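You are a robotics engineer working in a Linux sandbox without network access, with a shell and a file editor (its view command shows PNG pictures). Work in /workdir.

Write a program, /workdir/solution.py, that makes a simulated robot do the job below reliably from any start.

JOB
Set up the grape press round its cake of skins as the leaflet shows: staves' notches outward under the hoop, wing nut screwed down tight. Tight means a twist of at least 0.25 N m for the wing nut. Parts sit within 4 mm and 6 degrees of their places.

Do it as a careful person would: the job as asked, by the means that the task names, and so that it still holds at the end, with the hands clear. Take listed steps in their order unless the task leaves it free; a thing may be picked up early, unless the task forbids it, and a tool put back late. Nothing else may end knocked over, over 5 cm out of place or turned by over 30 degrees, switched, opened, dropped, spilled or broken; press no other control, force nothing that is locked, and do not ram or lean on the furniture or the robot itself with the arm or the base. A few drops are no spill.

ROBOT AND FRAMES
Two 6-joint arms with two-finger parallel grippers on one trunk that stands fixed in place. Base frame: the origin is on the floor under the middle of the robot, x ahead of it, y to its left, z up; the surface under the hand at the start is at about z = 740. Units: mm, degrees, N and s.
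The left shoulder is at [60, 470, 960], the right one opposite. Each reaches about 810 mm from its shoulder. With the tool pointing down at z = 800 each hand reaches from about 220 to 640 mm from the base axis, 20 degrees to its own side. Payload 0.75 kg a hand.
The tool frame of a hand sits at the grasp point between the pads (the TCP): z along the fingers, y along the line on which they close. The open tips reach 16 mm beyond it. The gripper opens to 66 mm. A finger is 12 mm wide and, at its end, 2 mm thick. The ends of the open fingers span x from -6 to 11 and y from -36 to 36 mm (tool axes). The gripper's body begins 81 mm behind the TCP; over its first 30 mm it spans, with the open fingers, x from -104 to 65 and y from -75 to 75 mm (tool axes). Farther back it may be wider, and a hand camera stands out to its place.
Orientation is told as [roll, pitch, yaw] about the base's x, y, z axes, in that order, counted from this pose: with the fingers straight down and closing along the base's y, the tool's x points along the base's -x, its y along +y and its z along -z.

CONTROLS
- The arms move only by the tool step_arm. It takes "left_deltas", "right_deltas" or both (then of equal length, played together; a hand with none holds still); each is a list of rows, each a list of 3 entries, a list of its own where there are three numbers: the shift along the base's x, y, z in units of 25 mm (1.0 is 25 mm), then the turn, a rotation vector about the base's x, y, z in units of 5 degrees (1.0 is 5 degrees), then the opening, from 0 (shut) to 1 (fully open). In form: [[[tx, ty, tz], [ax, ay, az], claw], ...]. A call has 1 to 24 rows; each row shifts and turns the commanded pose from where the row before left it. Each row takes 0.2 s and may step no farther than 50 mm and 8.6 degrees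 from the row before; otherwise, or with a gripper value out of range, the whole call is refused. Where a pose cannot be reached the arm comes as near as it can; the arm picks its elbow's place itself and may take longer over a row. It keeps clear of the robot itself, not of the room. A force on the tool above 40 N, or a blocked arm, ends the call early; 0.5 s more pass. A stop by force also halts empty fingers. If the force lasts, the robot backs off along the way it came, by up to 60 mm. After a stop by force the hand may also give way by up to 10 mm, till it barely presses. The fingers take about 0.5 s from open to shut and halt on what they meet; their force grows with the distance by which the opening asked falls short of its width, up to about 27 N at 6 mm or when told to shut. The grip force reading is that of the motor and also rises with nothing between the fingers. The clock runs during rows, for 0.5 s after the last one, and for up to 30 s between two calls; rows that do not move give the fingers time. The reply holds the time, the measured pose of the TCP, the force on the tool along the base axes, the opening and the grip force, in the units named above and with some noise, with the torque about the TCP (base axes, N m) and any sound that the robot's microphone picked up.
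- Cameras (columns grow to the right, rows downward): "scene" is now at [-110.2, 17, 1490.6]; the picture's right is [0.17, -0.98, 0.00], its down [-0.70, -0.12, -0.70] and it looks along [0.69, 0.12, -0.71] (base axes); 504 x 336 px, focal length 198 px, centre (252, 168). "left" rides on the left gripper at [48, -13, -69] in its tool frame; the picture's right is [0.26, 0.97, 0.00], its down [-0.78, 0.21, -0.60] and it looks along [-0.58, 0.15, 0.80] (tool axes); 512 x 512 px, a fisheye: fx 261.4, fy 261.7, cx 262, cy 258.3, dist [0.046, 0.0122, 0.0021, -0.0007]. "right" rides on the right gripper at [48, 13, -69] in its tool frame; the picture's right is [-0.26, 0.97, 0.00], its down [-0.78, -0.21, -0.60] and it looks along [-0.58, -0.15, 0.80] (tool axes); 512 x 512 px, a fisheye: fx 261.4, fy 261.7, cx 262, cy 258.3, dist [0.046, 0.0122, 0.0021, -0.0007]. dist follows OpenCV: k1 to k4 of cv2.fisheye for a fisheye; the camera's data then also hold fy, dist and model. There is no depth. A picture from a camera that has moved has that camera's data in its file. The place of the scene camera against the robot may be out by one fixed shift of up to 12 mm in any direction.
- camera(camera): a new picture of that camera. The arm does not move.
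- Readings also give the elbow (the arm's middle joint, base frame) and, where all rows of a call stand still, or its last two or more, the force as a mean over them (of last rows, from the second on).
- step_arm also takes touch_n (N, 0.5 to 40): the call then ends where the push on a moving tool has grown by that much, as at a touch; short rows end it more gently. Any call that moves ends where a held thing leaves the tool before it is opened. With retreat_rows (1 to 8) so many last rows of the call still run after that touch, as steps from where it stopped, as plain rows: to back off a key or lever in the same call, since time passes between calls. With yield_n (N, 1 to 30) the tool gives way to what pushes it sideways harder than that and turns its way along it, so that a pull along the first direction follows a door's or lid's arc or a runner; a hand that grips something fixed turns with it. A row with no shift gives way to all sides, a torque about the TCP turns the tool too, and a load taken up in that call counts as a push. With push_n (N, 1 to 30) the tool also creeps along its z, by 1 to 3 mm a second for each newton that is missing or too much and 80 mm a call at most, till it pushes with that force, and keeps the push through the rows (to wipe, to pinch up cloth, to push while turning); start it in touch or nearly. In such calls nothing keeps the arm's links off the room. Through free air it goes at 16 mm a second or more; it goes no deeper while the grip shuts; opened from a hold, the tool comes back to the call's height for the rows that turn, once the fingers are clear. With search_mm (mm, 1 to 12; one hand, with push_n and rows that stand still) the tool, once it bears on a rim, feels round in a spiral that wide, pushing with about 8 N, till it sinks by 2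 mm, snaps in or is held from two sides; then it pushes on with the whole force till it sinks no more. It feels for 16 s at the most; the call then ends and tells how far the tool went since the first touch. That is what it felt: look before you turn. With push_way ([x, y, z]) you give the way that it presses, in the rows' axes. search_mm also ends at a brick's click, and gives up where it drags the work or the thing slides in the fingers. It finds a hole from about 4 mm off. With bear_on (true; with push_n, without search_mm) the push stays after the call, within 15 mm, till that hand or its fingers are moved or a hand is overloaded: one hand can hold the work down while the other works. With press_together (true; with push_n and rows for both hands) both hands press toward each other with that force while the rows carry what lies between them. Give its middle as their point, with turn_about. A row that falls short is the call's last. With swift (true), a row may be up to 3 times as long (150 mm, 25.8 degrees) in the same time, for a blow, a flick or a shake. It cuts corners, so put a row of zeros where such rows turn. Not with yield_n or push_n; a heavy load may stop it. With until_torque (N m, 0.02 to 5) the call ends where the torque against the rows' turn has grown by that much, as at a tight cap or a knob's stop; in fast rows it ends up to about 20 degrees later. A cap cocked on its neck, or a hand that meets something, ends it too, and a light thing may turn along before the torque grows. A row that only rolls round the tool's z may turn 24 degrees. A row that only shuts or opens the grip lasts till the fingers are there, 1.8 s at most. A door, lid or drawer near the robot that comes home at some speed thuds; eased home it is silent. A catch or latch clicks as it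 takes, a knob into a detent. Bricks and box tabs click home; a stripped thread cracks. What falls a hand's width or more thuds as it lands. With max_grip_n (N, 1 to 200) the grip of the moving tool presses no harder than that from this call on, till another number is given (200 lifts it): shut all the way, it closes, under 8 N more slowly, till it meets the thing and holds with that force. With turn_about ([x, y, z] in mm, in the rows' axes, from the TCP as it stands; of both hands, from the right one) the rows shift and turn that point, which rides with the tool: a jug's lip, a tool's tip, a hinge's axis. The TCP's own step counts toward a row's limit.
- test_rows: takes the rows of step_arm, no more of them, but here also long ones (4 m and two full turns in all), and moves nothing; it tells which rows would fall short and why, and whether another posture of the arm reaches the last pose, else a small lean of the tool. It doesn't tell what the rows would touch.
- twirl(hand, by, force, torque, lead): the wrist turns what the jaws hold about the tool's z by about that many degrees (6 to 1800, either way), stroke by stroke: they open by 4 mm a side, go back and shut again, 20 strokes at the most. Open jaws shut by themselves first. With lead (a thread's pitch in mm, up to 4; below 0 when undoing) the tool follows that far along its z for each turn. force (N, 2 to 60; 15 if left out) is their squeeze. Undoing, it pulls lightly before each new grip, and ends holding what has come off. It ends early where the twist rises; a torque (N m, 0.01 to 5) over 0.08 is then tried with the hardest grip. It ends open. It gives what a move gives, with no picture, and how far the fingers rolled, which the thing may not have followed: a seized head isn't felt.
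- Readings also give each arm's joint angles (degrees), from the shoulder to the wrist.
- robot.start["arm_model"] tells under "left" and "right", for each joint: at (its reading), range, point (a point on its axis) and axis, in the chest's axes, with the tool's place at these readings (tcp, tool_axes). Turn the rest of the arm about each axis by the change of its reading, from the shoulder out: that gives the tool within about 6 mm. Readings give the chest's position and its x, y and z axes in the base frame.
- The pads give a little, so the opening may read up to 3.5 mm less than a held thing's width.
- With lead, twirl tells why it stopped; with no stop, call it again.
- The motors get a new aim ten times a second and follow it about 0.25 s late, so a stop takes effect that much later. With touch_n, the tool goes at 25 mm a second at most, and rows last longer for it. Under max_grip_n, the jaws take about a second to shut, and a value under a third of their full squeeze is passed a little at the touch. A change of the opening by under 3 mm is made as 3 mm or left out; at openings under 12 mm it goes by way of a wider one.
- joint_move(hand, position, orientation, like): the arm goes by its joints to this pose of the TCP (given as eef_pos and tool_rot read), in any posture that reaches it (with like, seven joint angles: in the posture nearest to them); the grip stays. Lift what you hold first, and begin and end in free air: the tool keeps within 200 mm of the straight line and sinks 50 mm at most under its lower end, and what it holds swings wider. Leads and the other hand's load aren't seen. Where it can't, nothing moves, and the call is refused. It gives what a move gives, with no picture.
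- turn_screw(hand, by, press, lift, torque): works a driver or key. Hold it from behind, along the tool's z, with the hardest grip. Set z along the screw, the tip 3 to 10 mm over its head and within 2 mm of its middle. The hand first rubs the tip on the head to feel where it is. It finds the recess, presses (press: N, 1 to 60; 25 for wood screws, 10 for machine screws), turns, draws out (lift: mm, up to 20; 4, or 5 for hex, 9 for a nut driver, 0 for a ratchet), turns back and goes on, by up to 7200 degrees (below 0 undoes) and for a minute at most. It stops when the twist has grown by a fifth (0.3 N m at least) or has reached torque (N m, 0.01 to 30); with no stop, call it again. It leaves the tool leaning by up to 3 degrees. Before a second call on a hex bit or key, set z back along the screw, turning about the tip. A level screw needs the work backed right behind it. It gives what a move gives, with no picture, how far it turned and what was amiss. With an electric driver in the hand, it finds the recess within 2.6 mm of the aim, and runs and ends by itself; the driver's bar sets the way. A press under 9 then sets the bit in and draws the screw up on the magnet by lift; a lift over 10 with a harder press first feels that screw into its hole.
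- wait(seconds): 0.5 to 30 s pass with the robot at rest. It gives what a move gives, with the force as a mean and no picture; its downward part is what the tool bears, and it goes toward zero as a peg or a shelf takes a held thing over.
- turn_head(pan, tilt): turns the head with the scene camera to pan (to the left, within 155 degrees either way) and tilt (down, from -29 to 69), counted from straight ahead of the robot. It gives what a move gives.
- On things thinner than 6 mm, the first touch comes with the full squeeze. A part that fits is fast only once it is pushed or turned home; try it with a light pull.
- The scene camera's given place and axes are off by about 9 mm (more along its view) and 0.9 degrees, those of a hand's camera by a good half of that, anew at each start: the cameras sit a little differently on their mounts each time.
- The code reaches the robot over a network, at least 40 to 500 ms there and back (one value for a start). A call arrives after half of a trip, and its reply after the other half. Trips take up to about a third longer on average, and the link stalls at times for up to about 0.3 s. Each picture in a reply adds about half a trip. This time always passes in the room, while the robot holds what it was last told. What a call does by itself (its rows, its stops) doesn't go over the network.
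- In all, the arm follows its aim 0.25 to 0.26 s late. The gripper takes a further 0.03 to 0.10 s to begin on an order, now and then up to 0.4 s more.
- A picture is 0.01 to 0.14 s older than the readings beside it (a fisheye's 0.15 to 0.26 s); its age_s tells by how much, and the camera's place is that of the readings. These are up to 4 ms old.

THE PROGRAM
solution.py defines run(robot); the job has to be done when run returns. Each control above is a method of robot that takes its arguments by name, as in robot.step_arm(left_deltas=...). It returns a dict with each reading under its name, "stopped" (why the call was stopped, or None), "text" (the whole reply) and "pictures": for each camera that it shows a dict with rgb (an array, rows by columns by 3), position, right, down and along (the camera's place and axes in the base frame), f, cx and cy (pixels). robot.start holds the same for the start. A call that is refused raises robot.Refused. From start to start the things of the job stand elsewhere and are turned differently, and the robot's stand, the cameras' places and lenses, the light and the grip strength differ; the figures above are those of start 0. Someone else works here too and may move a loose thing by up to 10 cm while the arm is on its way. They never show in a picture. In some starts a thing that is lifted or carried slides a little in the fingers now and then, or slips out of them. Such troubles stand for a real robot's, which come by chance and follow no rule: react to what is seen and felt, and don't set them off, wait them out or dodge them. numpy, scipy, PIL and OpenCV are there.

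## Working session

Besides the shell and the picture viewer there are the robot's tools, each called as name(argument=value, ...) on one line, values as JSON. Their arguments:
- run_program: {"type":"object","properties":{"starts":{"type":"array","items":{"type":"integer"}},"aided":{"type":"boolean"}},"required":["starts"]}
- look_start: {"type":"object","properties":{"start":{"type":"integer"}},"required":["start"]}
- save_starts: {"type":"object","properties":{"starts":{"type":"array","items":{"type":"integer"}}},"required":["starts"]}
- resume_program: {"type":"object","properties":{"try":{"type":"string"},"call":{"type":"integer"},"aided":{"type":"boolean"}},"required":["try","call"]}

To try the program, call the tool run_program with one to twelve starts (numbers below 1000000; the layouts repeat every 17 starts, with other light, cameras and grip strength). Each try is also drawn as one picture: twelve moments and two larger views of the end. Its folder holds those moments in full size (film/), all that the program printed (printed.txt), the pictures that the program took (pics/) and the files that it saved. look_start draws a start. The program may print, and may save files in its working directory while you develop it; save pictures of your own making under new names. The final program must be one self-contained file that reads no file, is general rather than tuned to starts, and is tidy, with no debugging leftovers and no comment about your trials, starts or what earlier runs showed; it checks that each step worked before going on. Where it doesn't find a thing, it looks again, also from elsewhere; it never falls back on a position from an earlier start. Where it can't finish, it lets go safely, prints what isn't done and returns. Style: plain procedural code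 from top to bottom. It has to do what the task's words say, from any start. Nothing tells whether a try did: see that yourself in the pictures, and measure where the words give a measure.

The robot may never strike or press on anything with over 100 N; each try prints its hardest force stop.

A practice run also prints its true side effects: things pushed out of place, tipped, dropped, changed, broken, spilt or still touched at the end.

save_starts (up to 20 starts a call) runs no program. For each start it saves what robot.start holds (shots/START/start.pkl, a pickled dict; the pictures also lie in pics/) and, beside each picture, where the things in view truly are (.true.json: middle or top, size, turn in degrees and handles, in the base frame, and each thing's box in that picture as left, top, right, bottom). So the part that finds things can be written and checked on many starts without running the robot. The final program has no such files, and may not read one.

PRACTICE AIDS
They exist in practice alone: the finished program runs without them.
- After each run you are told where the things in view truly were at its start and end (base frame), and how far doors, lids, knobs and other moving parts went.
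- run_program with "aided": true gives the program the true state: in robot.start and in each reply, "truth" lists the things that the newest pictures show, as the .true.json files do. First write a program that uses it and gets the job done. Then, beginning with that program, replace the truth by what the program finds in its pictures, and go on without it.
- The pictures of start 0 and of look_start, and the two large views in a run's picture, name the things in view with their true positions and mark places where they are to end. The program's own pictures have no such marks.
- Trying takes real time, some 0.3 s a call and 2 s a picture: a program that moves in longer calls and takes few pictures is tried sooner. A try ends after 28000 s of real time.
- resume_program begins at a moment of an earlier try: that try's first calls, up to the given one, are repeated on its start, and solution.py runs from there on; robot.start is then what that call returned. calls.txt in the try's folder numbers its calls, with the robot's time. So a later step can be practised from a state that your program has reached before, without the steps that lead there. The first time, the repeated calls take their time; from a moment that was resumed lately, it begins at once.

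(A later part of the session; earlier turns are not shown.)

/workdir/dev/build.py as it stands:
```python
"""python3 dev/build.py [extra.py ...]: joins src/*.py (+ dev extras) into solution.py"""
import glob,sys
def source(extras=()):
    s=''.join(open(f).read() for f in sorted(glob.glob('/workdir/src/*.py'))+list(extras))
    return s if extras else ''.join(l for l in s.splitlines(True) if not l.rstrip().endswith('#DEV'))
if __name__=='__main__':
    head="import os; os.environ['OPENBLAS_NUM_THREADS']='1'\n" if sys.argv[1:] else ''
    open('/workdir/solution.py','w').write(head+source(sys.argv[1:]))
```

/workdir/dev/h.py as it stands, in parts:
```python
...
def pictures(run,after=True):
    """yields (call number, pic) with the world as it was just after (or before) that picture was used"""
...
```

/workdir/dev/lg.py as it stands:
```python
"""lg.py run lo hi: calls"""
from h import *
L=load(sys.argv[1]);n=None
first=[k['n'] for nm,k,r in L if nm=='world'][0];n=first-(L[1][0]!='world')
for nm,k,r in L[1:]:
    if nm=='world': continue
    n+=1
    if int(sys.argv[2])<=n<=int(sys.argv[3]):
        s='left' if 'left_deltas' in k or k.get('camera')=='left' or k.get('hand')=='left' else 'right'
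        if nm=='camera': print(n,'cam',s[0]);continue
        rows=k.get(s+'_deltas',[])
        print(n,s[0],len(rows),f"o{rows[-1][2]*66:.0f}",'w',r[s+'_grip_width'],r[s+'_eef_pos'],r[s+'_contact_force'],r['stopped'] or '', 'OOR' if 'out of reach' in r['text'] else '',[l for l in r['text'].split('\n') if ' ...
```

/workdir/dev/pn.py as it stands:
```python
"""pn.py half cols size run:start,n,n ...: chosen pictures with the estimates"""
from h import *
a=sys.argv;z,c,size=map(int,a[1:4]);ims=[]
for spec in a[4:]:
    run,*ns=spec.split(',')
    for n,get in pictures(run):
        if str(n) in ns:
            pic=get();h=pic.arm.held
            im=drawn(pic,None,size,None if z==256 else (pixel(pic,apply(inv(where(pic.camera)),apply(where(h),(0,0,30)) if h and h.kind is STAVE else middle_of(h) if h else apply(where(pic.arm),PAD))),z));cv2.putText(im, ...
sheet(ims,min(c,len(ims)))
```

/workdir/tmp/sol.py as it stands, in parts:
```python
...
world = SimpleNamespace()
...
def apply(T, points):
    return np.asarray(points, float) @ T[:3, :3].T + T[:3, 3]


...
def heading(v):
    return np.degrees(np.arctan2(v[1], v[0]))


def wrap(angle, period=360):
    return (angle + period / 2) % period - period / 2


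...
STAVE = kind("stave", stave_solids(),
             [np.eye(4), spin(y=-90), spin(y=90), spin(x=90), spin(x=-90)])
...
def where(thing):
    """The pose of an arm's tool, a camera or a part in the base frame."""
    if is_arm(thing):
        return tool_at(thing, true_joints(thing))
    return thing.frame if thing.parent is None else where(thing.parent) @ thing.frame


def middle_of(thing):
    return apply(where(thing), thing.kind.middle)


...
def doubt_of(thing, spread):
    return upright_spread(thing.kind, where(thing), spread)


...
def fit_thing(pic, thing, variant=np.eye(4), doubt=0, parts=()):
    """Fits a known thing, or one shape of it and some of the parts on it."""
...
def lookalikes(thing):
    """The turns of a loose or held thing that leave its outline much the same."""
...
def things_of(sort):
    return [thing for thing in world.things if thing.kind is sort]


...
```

```bash
cd /workdir; cat > dev/an.py <<'EOF'
"""anomalies of a run: python3 dev/an.py 034"""
import glob,sys,re
for d in sorted(glob.glob(f'/workdir/runs/{sys.argv[1]}_start*')):
    out=[];kind=''
    for l in open(d+'/out.txt'):
        m=re.match(r'\[(\d+) \d+s\] +(.*)',l)
        if not m: continue
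        n,t=m.groups()
        if t.startswith('checkpoint'): kind=t.split()[1][:2]+t[-1];tries=0
        e=None
        for k,s in (('PRESS NOT','PRESS'),('LOST','LOST'),('SLID','SLID'),('pick False','pickF'),('set down False','downF'),('not seen in','unseen'),('nut not seen','nutunseen'),('FAILED','FAILED'),('shoved','shove'),('pushed','push'),('free','free')):
            if t.startswith(k): e=s
        if 'NO PLAN' in t: e='NOPLAN'
        if t.startswith(('entry','aligned')):
            tries+=1
            if tries>1: e='retry'
        if e: out.append(f"{n}:{kind}:{e}")
    print(d.split('start')[1],' '.join(out))
EOF
python3 dev/an.py 034
```

```text
51 38::PRESS 228:st3:retry 240:st3:retry 254:st3:retry 293:st3:retry 409:st6:retry 509:ho0:push 530:ho0:push 545:ho0:push 558:ho0:push 576:ho0:push 596:ho0:push 610:ho0:push 627:ho0:push 701:bo0:retry 706:bo0:retry 711:bo0:retry 747:bo0:retry 761:bo0:retry 766:bo0:retry 770:bo0:retry 778:bo0:retry 785:bo0:retry 793:bo0:retry 798:bo0:retry 834:bo0:retry 843:bo0:retry 850:bo0:retry 854:bo0:retry 890:bo0:retry 898:bo0:retry 911:bo0:retry 917:bo0:retry 925:bo0:retry 931:bo0:retry 937:bo0:retry 947:bo0:retry 984:bo0:retry 990:bo0:retry 1111:bl1:retry 1120:bl1:retry 1157:bl1:shove 1182:bl1:shove 1209:bl1:shove
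52 37::free 247:st4:retry 260:st4:retry 415:ho0:push 430:ho0:push 447:ho0:push 463:ho0:push 476:ho0:push 491:ho0:push 509:ho0:push 655:bl1:shove 680:bl1:shove
53 255:st5:retry 266:st5:retry 279:st5:retry 326:st5:retry 374:st7:pickF 383:st7:pickF 391:st7:pickF 400:st7:pickF 409:st7:pickF 418:st7:pickF 427:st7:pickF 436:st7:pickF 445:st7:pickF 454:st7:pickF 463:st7:pickF 472:st7:pickF 572:ho0:push 593:ho0:push 614:ho0:push 631:ho0:push 652:ho0:push 670:ho0:push 687:ho0:push 703:ho0:push
57 40::free 379:st6:retry 502:ho0:push 517:ho0:push 533:ho0:push 551:ho0:push 569:ho0:push 736:bl1:shove
59 270:st5:retry 282:st5:retry 285:st5:unseen 341:st7:pickF 407:st7:retry 422:st7:retry 431:st7:retry 469:st7:retry 535:ho0:push 554:ho0:push 568:ho0:push 586:ho0:push 772:bl1:retry 798:bl1:retry 818:bl1:retry 824:bl1:FAILED
60 61::shove 67::free 231:st3:pickF 368:st6:retry 382:st6:retry 390:st7:pickF 399:st7:pickF 406:st7:pickF 456:st7:pickF 460:st7:pickF 467:st7:pickF 476:st7:pickF 483:st7:pickF 490:st7:pickF 497:st7:pickF 506:st7:pickF 609:ho0:push 624:ho0:push 643:ho0:push 832:bl1:shove
61 324:st6:unseen 457:ho0:push 478:ho0:push 501:ho0:push 520:ho0:push 538:ho0:push 556:ho0:push 570:ho0:push 706:bl0:retry 766:bl1:retry 794:bl1:shove 859:pl0:retry 867:pl0:retry 875:pl0:retry 892:pl0:retry 905:pl0:retry 914:pl0:retry 926:pl0:retry 961:pl0:retry
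62 157:st1:retry 318:st6:retry 330:st6:retry 340:st6:retry 381:st6:retry 478:ho0:push 496:ho0:push 517:ho0:push 533:ho0:push 553:ho0:push 569:ho0:push 591:ho0:push 610:ho0:push 632:bo0:pickF 632:bo0:LOST 740:bl1:LOST 803:bl1:shove 891:nu0:retry 898:nu0:retry 905:nu0:retry 916:nu0:retry
63 349:st6:pickF 361:st6:pickF 369:st6:pickF 382:st6:pickF 388:st6:pickF 396:st6:pickF 403:st6:pickF 412:st6:pickF 417:st6:pickF 425:st6:pickF 432:st6:pickF 440:st6:pickF 447:st6:pickF 454:st6:pickF 461:st6:pickF 469:st6:pickF 475:st6:pickF 483:st6:pickF 511:st6:downF 543:st7:NOPLAN 552:st7:NOPLAN 592:st7:pickF 596:st7:pickF 685:ho0:push 723:bo0:unseen 839:bl1:shove
64 41::PRESS 116:st1:retry 129:st1:retry 174:st2:retry 215:st2:retry 290:st5:pickF 335:st5:retry 348:st5:retry 387:st6:retry 399:st6:retry 534:ho0:push 549:ho0:push 563:ho0:push 732:bl1:shove 760:bl1:shove 826:nu0:pickF
66 250:st7:pickF 259:st7:pickF 298:st7:retry 362:ho0:push 384:ho0:push 406:ho0:push 420:ho0:push 439:ho0:push 459:ho0:push 481:ho0:push 499:ho0:push 638:bl1:shove 705:nu0:pickF
67 
```

```bash
cd /workdir; sed -n '/checkpoint stave7/,/checkpoint hoop/p' runs/034_start53/out.txt | cut -c1-120 | sed -n '2,8p;24,30p'; python3 dev/lg.py 034:53 364 384 | cut -c1-120; echo; sed -n '/checkpoint stave7/,/checkpoint hoop/p' runs/034_start60/out.txt | cut -c1-120 | head -34;  sed -n '/checkpoint stave6/,/checkpoint hoop/p' runs/034_start63/out.txt | cut -c1-120 | grep -v "pick False" | head -34
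```

```text
[365 771s] stave left 7 lean 20.0 turn 0 cost 3.9  [365.2 380.8 791. ]
[374 789s]   pick False 28.8 
[378 798s] stave left 7 lean 15.0 turn 0 cost 5.6  [365.1 381.1 791. ]
[383 809s]   pick False 28.8 
[386 817s] stave left 7 lean 15.0 turn 0 cost 5.2  [366.  380.7 791. ]
[391 828s]   pick False 28.8 
[395 839s] stave left 7 lean 15.0 turn 0 cost 4.7  [365.  381.2 791. ]
[467 1019s] stave left 7 lean 20.0 turn 0 cost 4.5  [366.4 380.8 790.7]
[472 1030s]   pick False 28.8 
[476 1039s] stave left 7 lean 10.0 turn 0 cost 6.6  [365.7 381.1 790.7]
[493 1061s]   pick True 5.8 [-0.9  0.2  0.2 -0.2 -0.  -0.2]
[504 1086s]   entry 1 0.6 [-0.8 -5.7 12.7] [-0.7 -0.3  8.5] [-0.1  0.   4.4] [ 5.5 -9.7 -0.2] felt -0.2 True [ 0.2 -1.2 
[507 1090s]   seated? [ 0.  -0.9 -0.1  0.1 -0.7 -0.1] ('true-base', array([-61.,   4.,  77.]), 176.0, 0, 'est', array([-
[516 1115s]   leans 0 [ 0.7  0.4  0.  -0.3 -0.2  0.3  0.3  0.5] -0.7/0 -0.2/0 -0.1/0 0.8/0 1.5/0 0.9/0 0.8/0 -0.1/0
364 l 7 o19 w 18.8 [319.9, -48.8, 913.7] [0.2, -1.5, -2.9]   
365 cam l
366 l 3 o19 w 18.8 [320.5, -49.0, 915.5] [0.1, -0.9, -2.4]   
367 l 24 o19 w 18.8 [411.2, 305.2, 908.7] [5.4, -1.9, -0.4]   
368 l 8 o19 w 18.8 [373.7, 374.1, 890.4] [3.9, -1.1, -1.3]   
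369 l 3 o29 w 28.8 [372.5, 374.5, 890.9] [1.8, -0.7, -1.1]   
370 cam l
371 l 4 o29 w 28.8 [361.7, 375.9, 863.9] [-0.2, -0.2, 3.2]   
372 l 2 o29 w 28.8 [362.6, 375.6, 861.4] [-0.2, 0.4, 2.1]   
373 cam l
374 l 4 o29 w 28.8 [362.8, 374.8, 885.0] [-0.5, 0.0, -2.4]   
375 l 24 o29 w 28.8 [336.8, 374.9, 901.5] [4.6, -1.2, -0.1]   
376 l 3 o29 w 28.8 [335.5, 375.3, 902.6] [4.4, -1.5, -1.3]   
377 l 3 o66 w 65.8 [335.4, 375.4, 902.6] [2.4, -0.1, -1.2]   
378 cam l
379 l 3 o29 w 28.8 [335.2, 375.4, 902.7] [2.5, -0.3, -1.3]   
380 l 24 o29 w 28.8 [369.6, 374.0, 882.2] [-3.5, 0.1, 0.1]   
381 l 3 o29 w 28.8 [371.9, 374.8, 881.2] [-4.0, -0.5, 0.4]   
382 l 3 o29 w 28.8 [372.2, 374.8, 881.3] [-2.6, 0.7, 0.1]   
383 cam l
384 l 24 o29 w 28.8 [313.6, 418.2, 900.5] [4.3, -0.3, 0.3]   

[385 996s] checkpoint stave7
[385 996s] stave left 38 lean 40.0 turn 0 cost 7.3  [614.6 439.6 791. ]
[390 1009s]   pick False 59.8 
[394 1022s] stave left 38 lean 40.0 turn 0 cost 8.7  [614.7 439.8 791. ]
[399 1036s]   pick False 59.8 
[402 1044s] stave left 38 lean 40.0 turn 0 cost 9.6  [615.2 439.3 791. ]
[406 1053s]   pick False 59.8 
[410 1066s] stave left 7 lean 0.0 turn 0 cost 10.6 stop [614.5 439.6 791. ]
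[427 1098s]   pick True 6.1 [ 2.1 -1.5  2.4 -0.9 -1.5  2.6]
[435 1118s]   before release [ 0.1  0.2 -0.2 -0.1  0.  -0. ] [-2.3  2.   0.6]
[438 1123s]   set down True [362.  90.]
[438 1123s] stave left 7 lean 40.0 turn 0 cost 6.0  [362.   89.5 791. ]
[456 1159s]   pick False 29.2 
[456 1159s] stave left 7 lean 40.0 turn 0 cost 4.8  [360.2  87.7 790. ]
[460 1166s]   pick False 29.2 
[463 1172s] stave left 7 lean 35.0 turn 0 cost 6.1  [362.1  86.  789.9]
[467 1181s]   pick False 29.2 
[471 1193s] stave left 7 lean 30.0 turn 0 cost 5.9  [363.   88.5 790.3]
[476 1209s]   pick False 29.2 
[479 1215s] stave left 7 lean 35.0 turn 0 cost 3.9  [362.7  86.6 790.4]
[483 1224s]   pick False 29.2 
[486 1230s] stave left 7 lean 15.0 turn 0 cost 7.1  [362.5  86.1 790.2]
[490 1240s]   pick False 29.2 
[493 1246s] stave left 7 lean 20.0 turn 0 cost 7.6  [362.7  86.4 790.1]
[497 1255s]   pick False 29.2 
[501 1265s] stave left 7 lean 20.0 turn 0 cost 7.2  [363.   88.1 790.6]
[506 1279s]   pick False 29.2 
[509 1286s] stave right 7 lean 20.0 turn 0 cost 5.3  [363.   87.  790.4]
[528 1326s]   pick True 6.1 [-0.8 -0.6 -0.5 -0.3 -0.1  0.3]
[540 1354s]   entry -1 1 [-2.   7.3 12.5] [-1.1  0.2  9.6] [-0.8 -1.8  9.9] [ 5.8  6.3 -1.7] felt 1.3 True [ 0.3  1.  -0
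[543 1360s]   seated? [-0.4 -1.3  0.4 -0.7 -0.1  0.5] ('true-base', array([-61.,   0.,  77.]), -180.0, 0, 'est', array([
[555 1396s]   leans 0 [ 0.5  0.5  0.3 -0.1  0.   0.8  0.   0.4] 0.2/0 -0.0/0 0.9/0 -0.0/0 -0.5/0 -1.0/0 0.2/0 0.0/0
[555 1396s] checkpoint hoop0
[321 731s] checkpoint stave6
[321 731s] stave left 7 lean 10.0 turn 0 cost 8.8 stop [580.4 337.5 790.2]
[335 763s]   pick True 5.8 [ 1.3 -0.  -1.3 -0.1 -0.4  0.4]
[341 780s]   before release [-0.3 -0.3 -0.9  0.   0.1  0.1] [ 1.2 -1.1  1.6]
[344 784s]   set down True [317. 270.]
[344 784s] stave left 7 lean 35.0 turn 0 cost 2.4  [316.1 269.8 791.1]
[353 807s] stave left 7 lean 40.0 turn 0 cost 3.0  [316.3 269.6 791.2]
[365 835s] stave left 7 lean 25.0 turn 0 cost 3.9  [318.8 268.2 790.7]
[373 851s] stave left 7 lean 45.0 turn 0 cost 5.0  [317.  268.6 790.6]
[382 867s] stave left 7 lean 30.0 turn 0 cost 3.3  [317.  267.9 790.5]
[392 892s] stave left 7 lean 45.0 turn 0 cost 4.9  [316.6 268.5 790.6]
[399 908s] stave left 7 lean 20.0 turn 0 cost 4.4  [316.5 268.3 790.5]
[407 925s] stave left 7 lean 45.0 turn 0 cost 5.1  [316.5 269.6 790.6]
[412 938s] stave left 7 lean 20.0 turn 0 cost 5.4  [317.3 267.9 789.8]
[421 962s] stave left 7 lean 40.0 turn 0 cost 9.6  [316.9 268.8 789.9]
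[428 978s] stave left 7 lean 25.0 turn 0 cost 3.3  [316.5 268.2 790.1]
[435 994s] stave left 7 lean 30.0 turn 0 cost 3.6  [317.5 269.1 790.3]
[443 1012s] stave left 7 lean 25.0 turn 0 cost 4.3  [316.6 268.8 790.3]
[450 1029s] stave left 7 lean 20.0 turn 0 cost 8.5  [316.7 269.3 790.4]
[457 1046s] stave left 7 lean 35.0 turn 0 cost 7.4  [316.5 269.  790.5]
[464 1062s] stave left 7 lean 45.0 turn 0 cost 5.5  [317.  267.4 790.4]
[469 1074s] stave left 7 lean 30.0 turn 0 cost 6.7  [316.5 269.1 790.5]
[479 1099s] stave left 7 lean 10.0 turn 0 cost 9.7 stop [316.9 269.4 790.4]
[486 1132s] stave left 7 lean 0.0 turn 0 cost 10.2 stop [316.3 268.6 790.3]
[501 1169s]   pick True 5.8 [ 0.1 -0.1  0.4 -0.3 -0.   0.4]
[508 1190s]   before release [-0.2  0.4 -1.   0.   0.1 -0.1] [-3.4  2.4 -0.5]
[511 1193s]   set down False [317. 240.]
[515 1206s] stave left 7 lean 25.0 turn 0 cost 4.8  [318.2 242.2 791. ]
[529 1223s]   pick True 5.8 [-0.   0.2 -0.4 -0.1  0.1  0.5]
[540 1249s]   entry 1 1 [-0.5 -4.7 12.4] [-0.7 -0.2 10.5] [-0.   0.9  2.4] [ 4.8 -8.8 -1.3] felt -0.0 True [-0.5  1.5 -0
[543 1252s]   seated? [-0.2  0.8  0.2  0.6  0.2 -0.2] ('true-base', array([-48., -37.,  77.]), -143.0, 0, 'est', array([
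[543 1252s] checkpoint stave7
[543 1252s] stave NO PLAN [array([ 739.5, -364.1,  745. ])]
[552 1276s] stave NO PLAN [array([ 741.2, -369.7,  743.7])]
```

```bash
cd /workdir/dev; cat > ../tmp/t3.py <<'EOF'
import sys; sys.path.insert(0,'/workdir/dev')
from h import *
def go(run,lo,hi,xy):
  ims=[]
  for n,get in pictures(run,after=False):
    if lo<=n<=hi:
        pic=get();s=min(things_of(STAVE),key=lambda t:norm(middle_of(t)[:2]-xy))
        t=min([x for x in world.robot.truth if 'oak' in x['name']],key=lambda x:norm(x['centre'][:2]-np.array(xy)))
        d=doubt_of(s,[2,2,.3,.2,.2,2]);f=fit_thing(pic,s,doubt=d);r=[fit_thing(pic,s,v,d) for v in lookalikes(s)][0]
        eye=apply(inv(where(s)),where(pic.camera)[:3,3])
        p=lambda f:f and f"m{f.merit:.0f} e{f.edges:.2f} f{f.fill:.2f} n{f.count}"
        print(n,'facing',round(s.facing),'yawerr',round(wrap(heading(where(s)[:3,0])-t['yaw'])),'eye',eye.round(),p(f),'|',p(r))
go('034:53',366,400,(365,381));go('034:60',386,470,(362,90));go('034:63',343,375,(317,270))
EOF
python3 ../tmp/t3.py; python3 pn.py 110 4 330 034:53,370,373,378,383 034:60,456,460,463 034:63,349
```

```text
370 facing 12 yawerr -1 eye [ 13. -80. 203.] m-8 e0.28 f0.47 n152 | m-4 e0.32 f0.52 n151
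373 facing 38 yawerr 0 eye [ 14. -74. 173.] m-11 e0.30 f0.41 n207 | m-11 e0.29 f0.48 n192
378 facing 38 yawerr 0 eye [ 30.  75. 237.] m56 e0.68 f0.60 n136 | m8 e0.36 f0.76 n135
383 facing 12 yawerr 0 eye [ 13. -77. 198.] m-8 e0.28 f0.47 n157 | m-0 e0.34 f0.51 n153
386 facing 12 yawerr 0 eye [ 90. 113. 200.] m101 e0.79 f0.80 n177 | m44 e0.56 f0.75 n149
391 facing 12 yawerr 0 eye [ 10. -69. 196.] m-11 e0.28 f0.45 n163 | m-8 e0.30 f0.46 n161
395 facing 12 yawerr 0 eye [  9. 103. 217.] m68 e0.77 f0.77 n119 | m38 e0.54 f0.67 n119
400 facing 12 yawerr -1 eye [ 13. -78. 197.] m-7 e0.29 f0.46 n159 | m-1 e0.33 f0.51 n156Traceback (most recent call last):
  File "/workdir/dev/../tmp/t3.py", line 13, in <module>
    go('034:53',366,400,(365,381));go('034:60',386,470,(362,90));go('034:63',343,375,(317,270))
                                   ~~^^^^^^^^^^^^^^^^^^^^^^^^^^^
  File "/workdir/dev/../tmp/t3.py", line 9, in go
    d=doubt_of(s,[2,2,.3,.2,.2,2]);f=fit_thing(pic,s,doubt=d);r=[fit_thing(pic,s,v,d) for v in lookalikes(s)][0]
                                                                ~~~~~~~~~~~~~~~~~~~~~~~~~~~~~~~~~~~~~~~~~~~~~^^^
IndexError: list index out of range
```

```bash
cd /workdir/dev; sed -i "s/^go('034:53'.*/go('034:60',386,409,(614,440));go('034:60',438,470,(362,90));go('034:63',343,375,(317,270))/; s/for v in lookalikes(s)\]\[0\]/for v in lookalikes(s)+[np.eye(4)]][0]/" ../tmp/t3.py; python3 ../tmp/t3.py; python3 pn.py 130 4 380 034:53,370,373,378,383 034:60,390,460,463 034:63,349
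```

```text
390 facing 12 yawerr 1 eye [ 86.  14. 149.] m67 e0.58 f0.27 n261 | m56 e0.57 f0.32 n200
394 facing 12 yawerr 1 eye [-105.   48.  186.] m108 e0.76 f0.88 n175 | m69 e0.58 f0.88 n210
399 facing 12 yawerr 1 eye [ 85.  15. 148.] m64 e0.57 f0.25 n265 | m54 e0.56 f0.27 n206
402 facing 12 yawerr 1 eye [ 85.  91. 173.] m103 e0.72 f0.63 n221 | m57 e0.58 f0.56 n191
406 facing 12 yawerr 1 eye [ 84.  14. 148.] m74 e0.59 f0.30 n265 | m59 e0.59 f0.26 n207
438 facing 58 yawerr 0 eye [-18.  50. 215.] m75 e0.75 f0.83 n148 | m6 e0.36 f0.56 n144
443 facing 12 yawerr 1 eye [ 12. -82. 170.] m21 e0.40 f0.57 n188 | m20 e0.42 f0.65 n185
445 facing 8 yawerr -3 eye [ 15. -81. 148.] m30 e0.45 f0.55 n217 | m17 e0.41 f0.64 n212
447 facing 23 yawerr 0 eye [ 15. -82. 130.] m67 e0.54 f0.55 n262 | m39 e0.47 f0.57 n236
460 facing 12 yawerr 0 eye [ 13. -74. 170.] m12 e0.37 f0.56 n187 | m12 e0.36 f0.74 n209
463 facing 12 yawerr 0 eye [ 40. -49. 216.] m61 e0.66 f0.46 n182 | m7 e0.37 f0.62 n167
467 facing 12 yawerr 0 eye [ 11. -72. 180.] m10 e0.37 f0.51 n184 | m19 e0.41 f0.63 n193
344 facing 70 yawerr 0 eye [-11.  57. 213.] m69 e0.73 f0.88 n144 | m9 e0.37 f0.68 n144
349 facing 12 yawerr 0 eye [  6. -85. 177.] m14 e0.38 f0.43 n180 | m31 e0.46 f0.57 n177
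353 facing 12 yawerr 0 eye [ 40.  39. 242.] m69 e0.76 f0.84 n146 | m32 e0.57 f0.82 n124
358 facing 12 yawerr 1 eye [  7. -90. 165.] m22 e0.41 f0.48 n188 | m37 e0.48 f0.60 n170
360 facing 2 yawerr 1 eye [  8. -88. 149.] m28 e0.43 f0.47 n211 | m45 e0.48 f0.70 n207
365 facing 11 yawerr -168 eye [-75. -97. 201.] m36 e0.54 f0.77 n151 | m81 e0.73 f0.86 n179
369 facing 11 yawerr -168 eye [  9. -86. 192.] m-2 e0.32 f0.62 n163 | m86 e0.66 f0.79 n205
373 facing 11 yawerr -168 eye [-107.   17.  228.] m55 e0.68 f0.92 n109 | m89 e0.81 f0.90 n149
```

View /workdir/tmp/a.png

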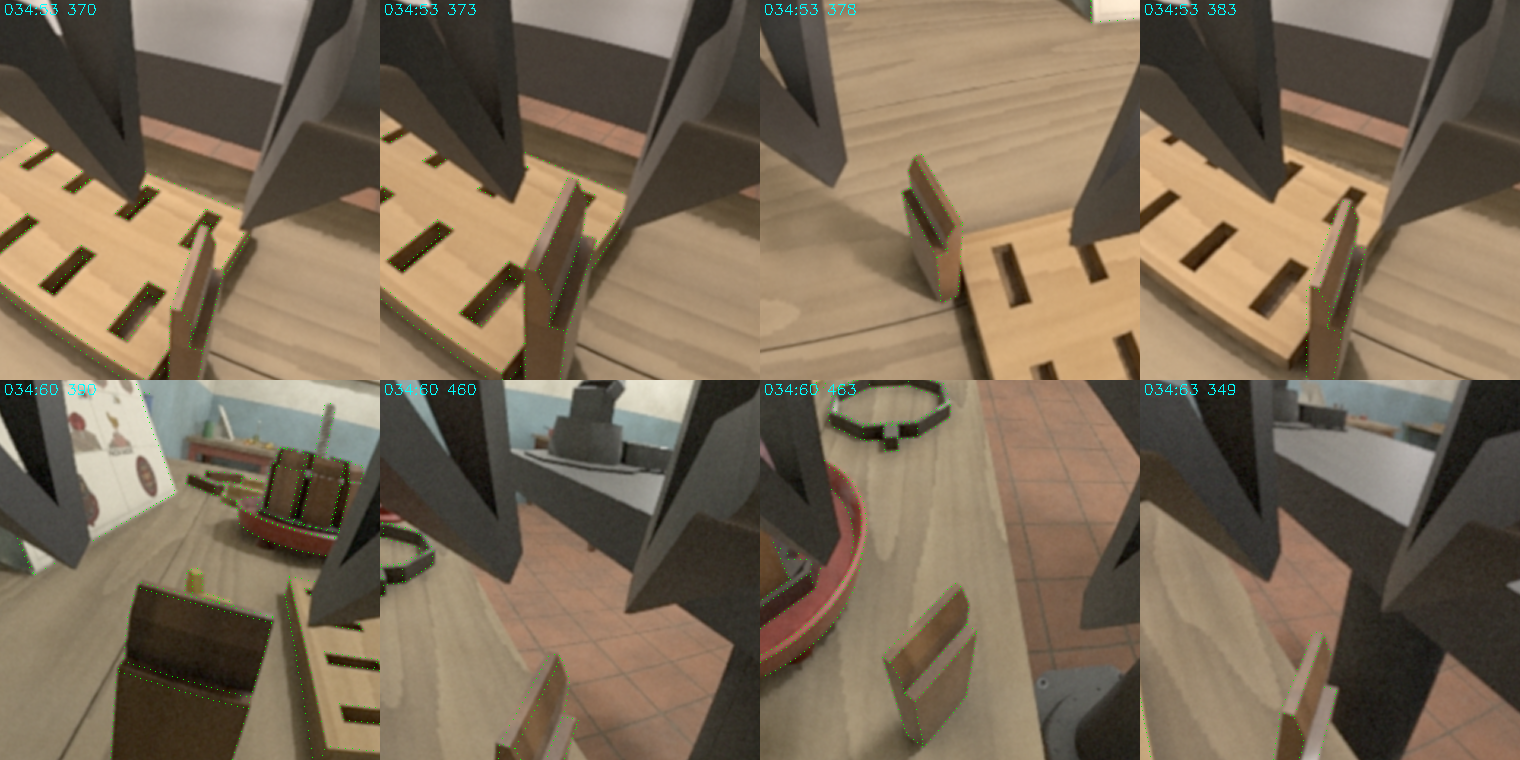

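```bash
cd /workdir; wc -l src/*.py; ls runs | tail -15
```

```text
    73 src/a_poses.py
   169 src/b_shapes.py
   163 src/c_filter.py
   545 src/d_vision.py
   126 src/e_motion.py
   149 src/f_clear.py
   242 src/g_plan.py
   147 src/h_look.py
   233 src/i_handle.py
   278 src/j_fit.py
   106 src/k_nut.py
   106 src/z_run.py
  2337 total
033_start48
034_start51
034_start52
034_start53
034_start57
034_start59
034_start60
034_start61
034_start62
034_start63
034_start64
034_start66
034_start67
x007a
x007b
```

```bash
cd /workdir; cat src/z_run.py
```

```text
# ------------------------------------------------------------------ the job

def begin(robot):
    world.robot, world.cov, world.things = robot, np.zeros((0, 0)), []
    world.edge_votes, world.table_edge, world.bad_spots = 0, TABLE_AREA[0], []
    world.unseen, world.searched = np.ones(len(CELLS), bool), False
    world.dice = np.random.default_rng(0)
    world.arms = [new_arm(side, robot.start) for side in ("left", "right")]
    take_readings(robot.start)
    world.base = new_thing(BASE, pose((450, 0, TABLE)), None, [150, 150, 0.3, 0.1, 0.1, 20])
    world.things.append(world.base)


def free_far_parts(site):
    """Brings nearer the parts that the press would bar once it is built."""
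    for _ in range(5):
        complete_stock()
        plan = next(filter(None, (plan_to_free(part, site) for part in loose_parts())), None)
        if plan is None:
            break
        say('free',plan.thing.kind.name,middle_of(plan.thing))#DEV
        pick(plan)
        put_away(plan.arm)


def make_room():
    """Sees to it that the arms reach all parts and slots, if need be by drawing the press near."""
    site = plan_site()
    for _ in range(4):
        free_far_parts(site)
        left = (inv(where(world.base)) @ site)[:3, 3] * [1, 1, 0]
        if norm(left) < 6:
            break
        say('draw',left,true_press())#DEV
        shove(world.base, 86 * left / norm(left) + 31 * UP, left / norm(left), norm(left))
        look_at_thing(world.base)
    return True


def fit_staves():
    """Fills the slots, the farthest first, and looks whether all the staves still stand."""
    for _ in range(3):
        for seat in sorted(STAVE_SEATS, key=lambda seat: -(where(world.base) @ seat)[0, 3]):
            filled = any(np.allclose(stave.seat, seat) for stave in parts_on(world.base))
            if not (filled or fill(STAVE, [seat])):
                return False
        if all([is_seated(stave, stave.seat) for stave in survey_staves(world.arms)]):
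            return True
    return False


def fit_hoop():
    if not fill(HOOP, all_turns(HOOP_SEAT, 180)):
        return False
    straighten_staves()
    return True


def fit_boards():
    return all(fill(BOARD, [seat]) for seat in BOARD_SEATS)


def fit_blocks():
    if not all(fill(BLOCK, all_turns(seat, 180)) for seat in BLOCK_SEATS):
        return False
    centre_blocks(1.8)
    return True


def fit_plate():
    if not fill(PLATE, all_turns(PLATE_SEAT, 20)):
        return False
    centre_blocks(2.6)
    return True


def fit_nut():
    return fill(NUT, all_turns(NUT_SEAT, 20))


def tighten_nut():
    return screw_down(things_of(NUT)[0])


def check_press():
    """Looks whether the blocks, which alone are free to shift, have kept their places."""
    return abs(offset_of(survey_blocks())[0]) < 4


def run(robot):
    begin(robot)
    steps = [("finding the press", first_look), ("making room", make_room),
             ("the staves", fit_staves), ("the hoop", fit_hoop), ("the boards", fit_boards),
             ("the blocks", fit_blocks), ("the plate", fit_plate), ("starting the nut", fit_nut),
             ("tightening the nut", tighten_nut), ("keeping the blocks even", check_press)]
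    try:
        while steps and steps[0][1]():
            steps.pop(0)
    except robot.Refused as refusal:
        print("The robot refused a move:", refusal)
    for arm in world.arms:
        put_away(arm)
        park(arm)
    print("Not done: " + ", ".join(name for name, _ in steps) if steps else "The press is set up.")
```

```bash
cd /workdir; cat src/h_look.py src/i_handle.py
```

```text
# ------------------------------------------------------------------ looking about

# Hand poses for the first look round, high over the table: place, azimuth, lean.
FIRST_VIEWS = [((330, 250, 1060), -45, 10), ((250, 200, 1010), -80, 0), ((450, 280, 1030), -65, 20),
               ((330, 130, 1060), -10, 15), ((300, 380, 1040), 0, 15)]


def visible(arm, tool, points, farthest, leaving=None):
    """Which of the points the arm's camera would see well from this tool pose."""
    to_camera = inv(tool @ arm.camera.frame)
    local = apply(to_camera, points)
    distance = norm(local, axis=1)
    scene = [(fingertips(OPEN) + finger_roots(OPEN), inv(arm.camera.frame)),
             (PLATFORM.solids, to_camera)]
    scene += [(thing.kind.solids, to_camera @ where(thing))
              for thing in world.things if thing is not leaving]
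    unhidden = cast(scene, local / distance[:, None])[0] > distance - 15
    return unhidden & (local[:, 2] > 0.65 * distance) & (distance < farthest)


def find_press(pic):
    """Follows the press as a whole, or finds it anew, and then measures it part by part."""
    base = world.base
    share, parts = in_sight(pic, base, 600), parts_on(base)
    if share < 0.1:
        return True
    if not track(pic, base, [doubt_of(base, [4, 4, 0, 0, 0, 3])], parts):
        if share < 0.4:
            return True
        say('  PRESS NOT SEEN')#DEV
        if not (track(pic, base, [doubt_of(base, [15, 15, 0, 0, 0, 8])] * 3, parts)
                or find_base(pic)):
            return False
    if parts and norm(middle_of(base) - where(pic.camera)[:3, 3]) < 330:
        for thing in [base] + [part for part in parts if part.kind is not STAVE]:
            track(pic, thing)
    return True


def unsettle_press():
    """After a touch, the parts on the press may lie a little differently."""
    for part in parts_on(world.base):
        if part.kind is not STAVE:
            loosen(part, [1, 1, 0, 0, 0, 1.5])


def look_round(arm):
    """Takes a picture and brings everything that it shows up to date."""
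    pic = take_picture(arm)
    if find_press(pic):
        take_stock(pic)
        world.unseen &= ~visible(arm, where(arm), CELLS, 380)
    return pic


def clear_the_way(arm):
    return all(park(other) for other in world.arms if other is not arm)


def look_at(points, thing=None, arms=None):
    """Takes a free hand's camera to where it sees most of the points, and looks."""
    middle, scene, views = points.mean(0), scene_without(), []
    for arm in arms or [arm for arm in world.arms if arm.held is None]:
        azimuths = heading(middle - arm.shoulder) + world.dice.uniform(-70, 70, 120)
        tools = np.array([
            pointing(middle, azimuth, world.dice.uniform(0, 60), world.dice.normal(0, 15))
            @ pose((0, 0, -world.dice.uniform(90, 260))) @ pose(turn=world.dice.normal(0, 10, 3))
            for azimuth in azimuths])
        tools = tools[(strain(arm, tools) < 1.5) & (height_of(hand_points(OPEN), tools) > OVERHEAD)]
        if len(tools):
            for tool in tools[clearance(hand_points(OPEN), tools, scene) >= AMPLE][:25]:
                share = visible(arm, tool, points, 400, thing).mean()
                bother = norm(tool[:3, 3] - middle) + 0.15 * norm((tool - where(arm))[:3, 3])
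                views.append((bother / 600 - share, arm, tool))
    for _, arm, tool in sorted(views, key=lambda view: view[0])[:3]:
        if clear_the_way(arm) and travel(arm, tool):
            set_opening(arm, OPEN)
            return look_round(arm)
    return None


def look_at_thing(thing):
    return look_at(apply(where(thing), thing.kind.cloud[::len(thing.kind.cloud) // 25]), thing)


def missing_kinds():
    return [sort for sort, count in STOCK if sort.grips and len(things_of(sort)) < count]


def doubtful_things():
    return [thing for thing in loose_parts() if thing.visits < 2
            and (thing.sightings < 2 or (lookalikes(thing) and thing.facing < SURE_OF_FACING))]


def search_table():
    """Looks at some large patch of the table that hasn't been seen lately."""
    near_an_arm = np.min([norm(CELLS - arm.shoulder, axis=1) for arm in world.arms], 0) < 790
    open_table = near_an_arm & (CELLS[:, 0] > world.table_edge)
    for leaflet in things_of(LEAFLET):
        open_table &= apply(inv(where(leaflet)), CELLS)[:, 0] < 0
    if (world.unseen & open_table).sum() < 8:
        world.unseen[:] = True
    cells = CELLS[world.unseen & open_table]
    near = norm(cells[:, None] - cells, axis=2) < 110
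    look_at(cells[near[(near.sum(1) * world.dice.uniform(0.7, 1, len(cells))).argmax()]])


def complete_stock(needed=None):
    """Looks closer at doubtful things and searches for missing ones, until all are found.

    A search that has failed is made again only when the needed kind has run out.
    """
    for _ in range(16):
        doubtful, missing = doubtful_things(), missing_kinds()
        if doubtful:
            doubtful[0].visits += 1
            look_at_thing(doubtful[0])
        elif missing and (not world.searched or (needed in missing and not loose_parts(needed))):
            search_table()
        else:
            break
    world.searched = True
    world.unseen &= bool(missing_kinds())


def first_look():
    """Calibrates both hands against the press, and finds the parts."""
    for arm in world.arms:
        clear_the_way(arm)
        side, found = np.sign(arm.shoulder[1]), 0
        for place, azimuth, lean in FIRST_VIEWS:
            tool = pointing(np.array(place) * [1, side, 1], azimuth * side, lean)
            follow(arm, joint_steps([true_joints(arm), joints_for(arm, tool)]))
            if found >= 2:
                look_round(arm)
                continue
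            pic = take_picture(arm)
            if not found:
                calibrate_mount(pic)
            found += (found and track(pic, world.base)) or find_base(pic)
        arm.knows_press = found > 0
    if not all(arm.knows_press for arm in world.arms):
        return False
    complete_stock()
    return True


# ------------------------------------------------------------------ taking and setting down

EMPTY = 1.2


def call_in_doubt(thing):
    """Has a loose thing looked at again before it is trusted."""
    thing.sightings, thing.visits = 1, 0


def still_there(pic, thing):
    """Measures a loose thing anew, and tells whether it is still about where it was."""
    before = where(thing)
    loosen(thing, [1.5, 1.5, 0.3, 0.2, 0.2, 1.5])
    if not track(pic, thing, [doubt_of(thing, [7, 7, 0.3, 0.2, 0.2, 8])]):
        call_in_doubt(thing)
        return False
    change = gap(inv(before) @ where(thing))
    return norm(change[:3]) < 12 and norm(change[3:]) < 15


def rise(arm, height):
    """Lifts the hand straight up, and toward the shoulder where the arm is too short for that."""
    inward = (arm.shoulder - where(arm)[:3, 3]) * [1, 1, 0]
    goals = [moved(where(arm), height * (UP + share * inward / norm(inward)))
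             for share in (0, 0.15, 0.3, 0.6, 1)]
    return not glide(arm, next((goal for goal in goals if reachable(arm, goal)), goals[-1]), 8)


def pick(plan):
    """Takes a thing as planned, and tells whether it is in the hand."""
    arm, thing, grip = plan.arm, plan.thing, plan.grip

    def goal(height):
        return raised(turned(thing.kind, where(thing), plan.turn) @ grip.tool, height)

    opening = grip.width + 22 + abs(plan.turn) * (thing.kind not in (PLATE, HOOP)) / 2
    thing.facing = min(thing.facing, SURE_OF_FACING)
    clear_the_way(arm)
    set_opening(arm, min(opening, arm.opening))
    if not travel(arm, goal(HOVER)):
        return False
    set_opening(arm, opening)
    pic = take_picture(arm)
    if not (find_press(pic) and still_there(pic, thing)):
        return False
    settle(arm, goal(22), 2.5, PAD)
    if not still_there(take_picture(arm), thing):
        rise(arm, HOVER - 22)
        return False
    settle(arm, goal(5), 2, PAD)
    track(take_picture(arm), thing, [doubt_of(thing, [3, 3, 0.3, 0.2, 0.2, 3])])
    settle(arm, goal(0), 1.2, PAD)
    miss = gap(inv(where(arm)) @ goal(0)) * [1, 0, 1, 0, 1, 0]
    set_opening(arm, 0)
    set_opening(arm, 0)
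    if not -4.5 < arm.width - grip.width < 2.5:
        set_opening(arm, grip.width + 22)
        rise(arm, HOVER)
        return False
    from_table, T = lies_flat(thing), where(thing)
    thing.facing *= T[2, 2] > 0.9
    put(thing, where(arm) @ nudge(miss) @ inv(grip.tool), arm, [1.5, 1.5, 1.5, 2.5, 2.5, 2.5])
    arm.held, arm.grip, arm.gripped = thing, grip, arm.width
    lift = HOVER if T[2, 3] < TABLE + 60 else thing.kind.lift
    if not (rise(arm, lift) and see_held(arm, 1)):
        return False
    if from_table and not is_secure(arm):
        say('  SLID')#DEV
        set_down(arm, resting(thing.kind, where(thing)))
    return arm.held is not None


def is_secure(arm):
    """Whether the pads still have the held thing well between them."""
    pad = apply(inv(arm.held.frame), [PAD])
    return arm.width > arm.gripped - 2 and distance_to(arm.held.kind, pad)[0] < 1.5


def check_grip(arm):
    """Notices a part that has slipped out of the hand."""
    if arm.held is not None and arm.width < EMPTY:
        say('  LOST')#DEV
        forget(arm.held)
        arm.held = None
        set_opening(arm, 20)
        rise(arm, HOVER)


def slide_of(arm, size):
    """The covariance of a slide between the jaws, in the held thing's frame."""
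    A = adjoint(inv(arm.held.frame) @ pose(PAD))
    return A @ np.diag(np.square([size, 0.15, size, 0.25, 2.5 * size, 0.25])) @ A.T


def see_held(arm, slide=0.3):
    """Measures the held thing and the press in one picture. After a carry, the slide is 1."""
    if arm.width < EMPTY:
        return False
    pic = take_picture(arm)
    loosen(world.base, [0.3, 0.3, 0, 0, 0, 0.2])
    world.cov[arm.held.at, arm.held.at] += slide_of(arm, slide)
    slight, far = [slide_of(arm, 3)], [slide_of(arm, 9)] * 2
    seen = track(pic, arm.held, slight + far * (slide >= 1)) or track(pic, arm.held, far)
    return find_press(pic) and seen


def carry(arm, place):
    """Takes the held thing to a place of the press, and looks whether it is still held well."""
    return travel(arm, tool_for(arm, place)) and see_held(arm, 1) and is_secure(arm)


def held_grip(arm):
    return SimpleNamespace(tool=inv(arm.held.frame), width=arm.grip.width, cost=0,
                           least_room=-1, fits=arm.grip.fits)


def tool_for(arm, place):
    """The tool pose that puts the held thing at this place of the press."""
    return where(world.base) @ place @ inv(arm.held.frame)


def error_from(arm, place):
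    return gap(inv(where(world.base) @ place) @ where(arm.held))


def align(arm, place, slack):
    """Brings the held thing to a place of the press, by sight."""
    for _ in range(4):
        settle(arm, tool_for(arm, place), slack, arm.held.frame[:3, 3], (1, 1, 0.5))
        if not see_held(arm):
            return False
        error = error_from(arm, place)
        if norm(error[:2]) < slack and abs(error[2]) < 2 * slack and norm(error[3:]) < 1 + slack / 2:
            break
    return True


def feed(arm, places, pace=1.5):
    """Leads the held thing slowly through places of the press, where it may touch."""
    tools = [where(arm)] + [tool_for(arm, place) for place in places]
    path = [q for A, B in zip(tools, tools[1:]) for q in straight(arm, A, B, pace)]
    return not follow(arm, path, free=False)


def let_go(arm, play):
    """Opens the jaws, as far as the play or the room allows, and lifts the hand off the thing."""
    thing, scene = arm.held, scene_without()
    tools = np.array([raised(where(arm), height) for height in (0, 15, 30)])
    while play > 6 and clearance(hand_points(arm.grip.width + play), tools, scene, 8).min() < 1.5:
        play -= 2
    put(thing, where(thing), None, [2, 2, 2, 2, 2, 2])
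    unsettle_press()
    arm.held = None
    set_opening(arm, arm.grip.width + play)
    rise(arm, HOVER)
    return thing


def set_down(arm, spot):
    """Stands the held thing on the table, without pressing: a stave tips at a touch."""
    def goal(height):
        return raised(spot, height) @ inv(arm.held.frame)

    if norm((where(arm.held) - spot)[:2, 3]) < 15 or travel(arm, goal(HOVER)):
        see_held(arm, 1)
        settle(arm, goal(10), 2)
        see_held(arm)
        if arm.width < EMPTY:
            return False
        settle(arm, goal(2.2), 1.2, arm.held.frame[:3, 3])
        miss = gap(inv(raised(spot, 2.2)) @ where(arm.held))
        say('  before release',miss,force(arm))#DEV
        if norm(miss[:3]) < 5 and norm(miss[3:]) < 5:
            thing = let_go(arm, 20)
            put(thing, spot, None, [3, 3, 0.3, 0.2, 0.2, 3])
            return still_there(take_picture(arm), thing)
        rise(arm, HOVER)
    if arm.width > EMPTY:
        world.bad_spots.append(spot[:2, 3])
    return False


def stopover_for(arm, seats=None):
    """A place on the table for the held part; with seats, one that gives a better grip for them."""
    sort = arm.held.kind
    before = np.array([[0 if other is arm else np.inf] for other in world.arms])
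    after = seat_costs(sort, seats, sort.grips).min(0) if seats else np.zeros((2, len(sort.grips)))
    return plan_stopover(arm.held, [held_grip(arm)], before, after)


def put_away(arm):
    """Sets down whatever the hand holds, where it is easy to take again."""
    for _ in range(5):
        check_grip(arm)
        stop = arm.held and stopover_for(arm)
        if stop:
            set_down(arm, stop.spot)


def shove(thing, site, way, far):
    """Pushes a thing of the press with the shut fingertips, from a free site of its own frame."""
    ahead = where(thing)[:3, :3] @ way
    start = pose(apply(where(thing), site))
    costs = (grip_costs(start, SHOVES, scene_without(), 0) + [push.cost for push in SHOVES]
             + grip_costs(moved(start, (far + 6) * ahead), SHOVES, scene_without(thing), 0))
    side, index = cheapest(costs)
    arm = world.arms[side]

    def goal(height):
        return pose(apply(where(thing), site) + height * UP) @ SHOVES[index].tool

    if costs.min() == np.inf or not clear_the_way(arm):
        return False
    set_opening(arm, 0)
    if not travel(arm, goal(HOVER)):
        return False
    for height in (15, 0):
        find_press(take_picture(arm))
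        settle(arm, goal(height), 1.2, TIP)
    here, steps = where(arm), np.arange(0, 20, 0.25)
    fingers = apply(inv(where(thing)) @ here, hand_points(0))
    free = sum(distance_to(thing.kind, fingers + step * way).min() > 0 for step in steps) / 4
    glide(arm, moved(here, (free + far) * ahead), 2, free=False)
    settle(arm, moved(here, (free + far) * ahead), 1.0, TIP)
    gone = (apply(where(arm), TIP) - apply(here, TIP)) @ ahead - free
    say('  shoved',arm.side,round(costs.min(),1),free,round(far,1),round(gone,1),force(arm))#DEV
    thing.frame = thing.frame @ pose(max(gone, 0) * way)
    loosen(thing, np.array([1, 1, 0, 0, 0, 0.7]) * (1 + far / 6))
    glide(arm, moved(where(arm), -5 * ahead), 3)
    return rise(arm, HOVER)
```

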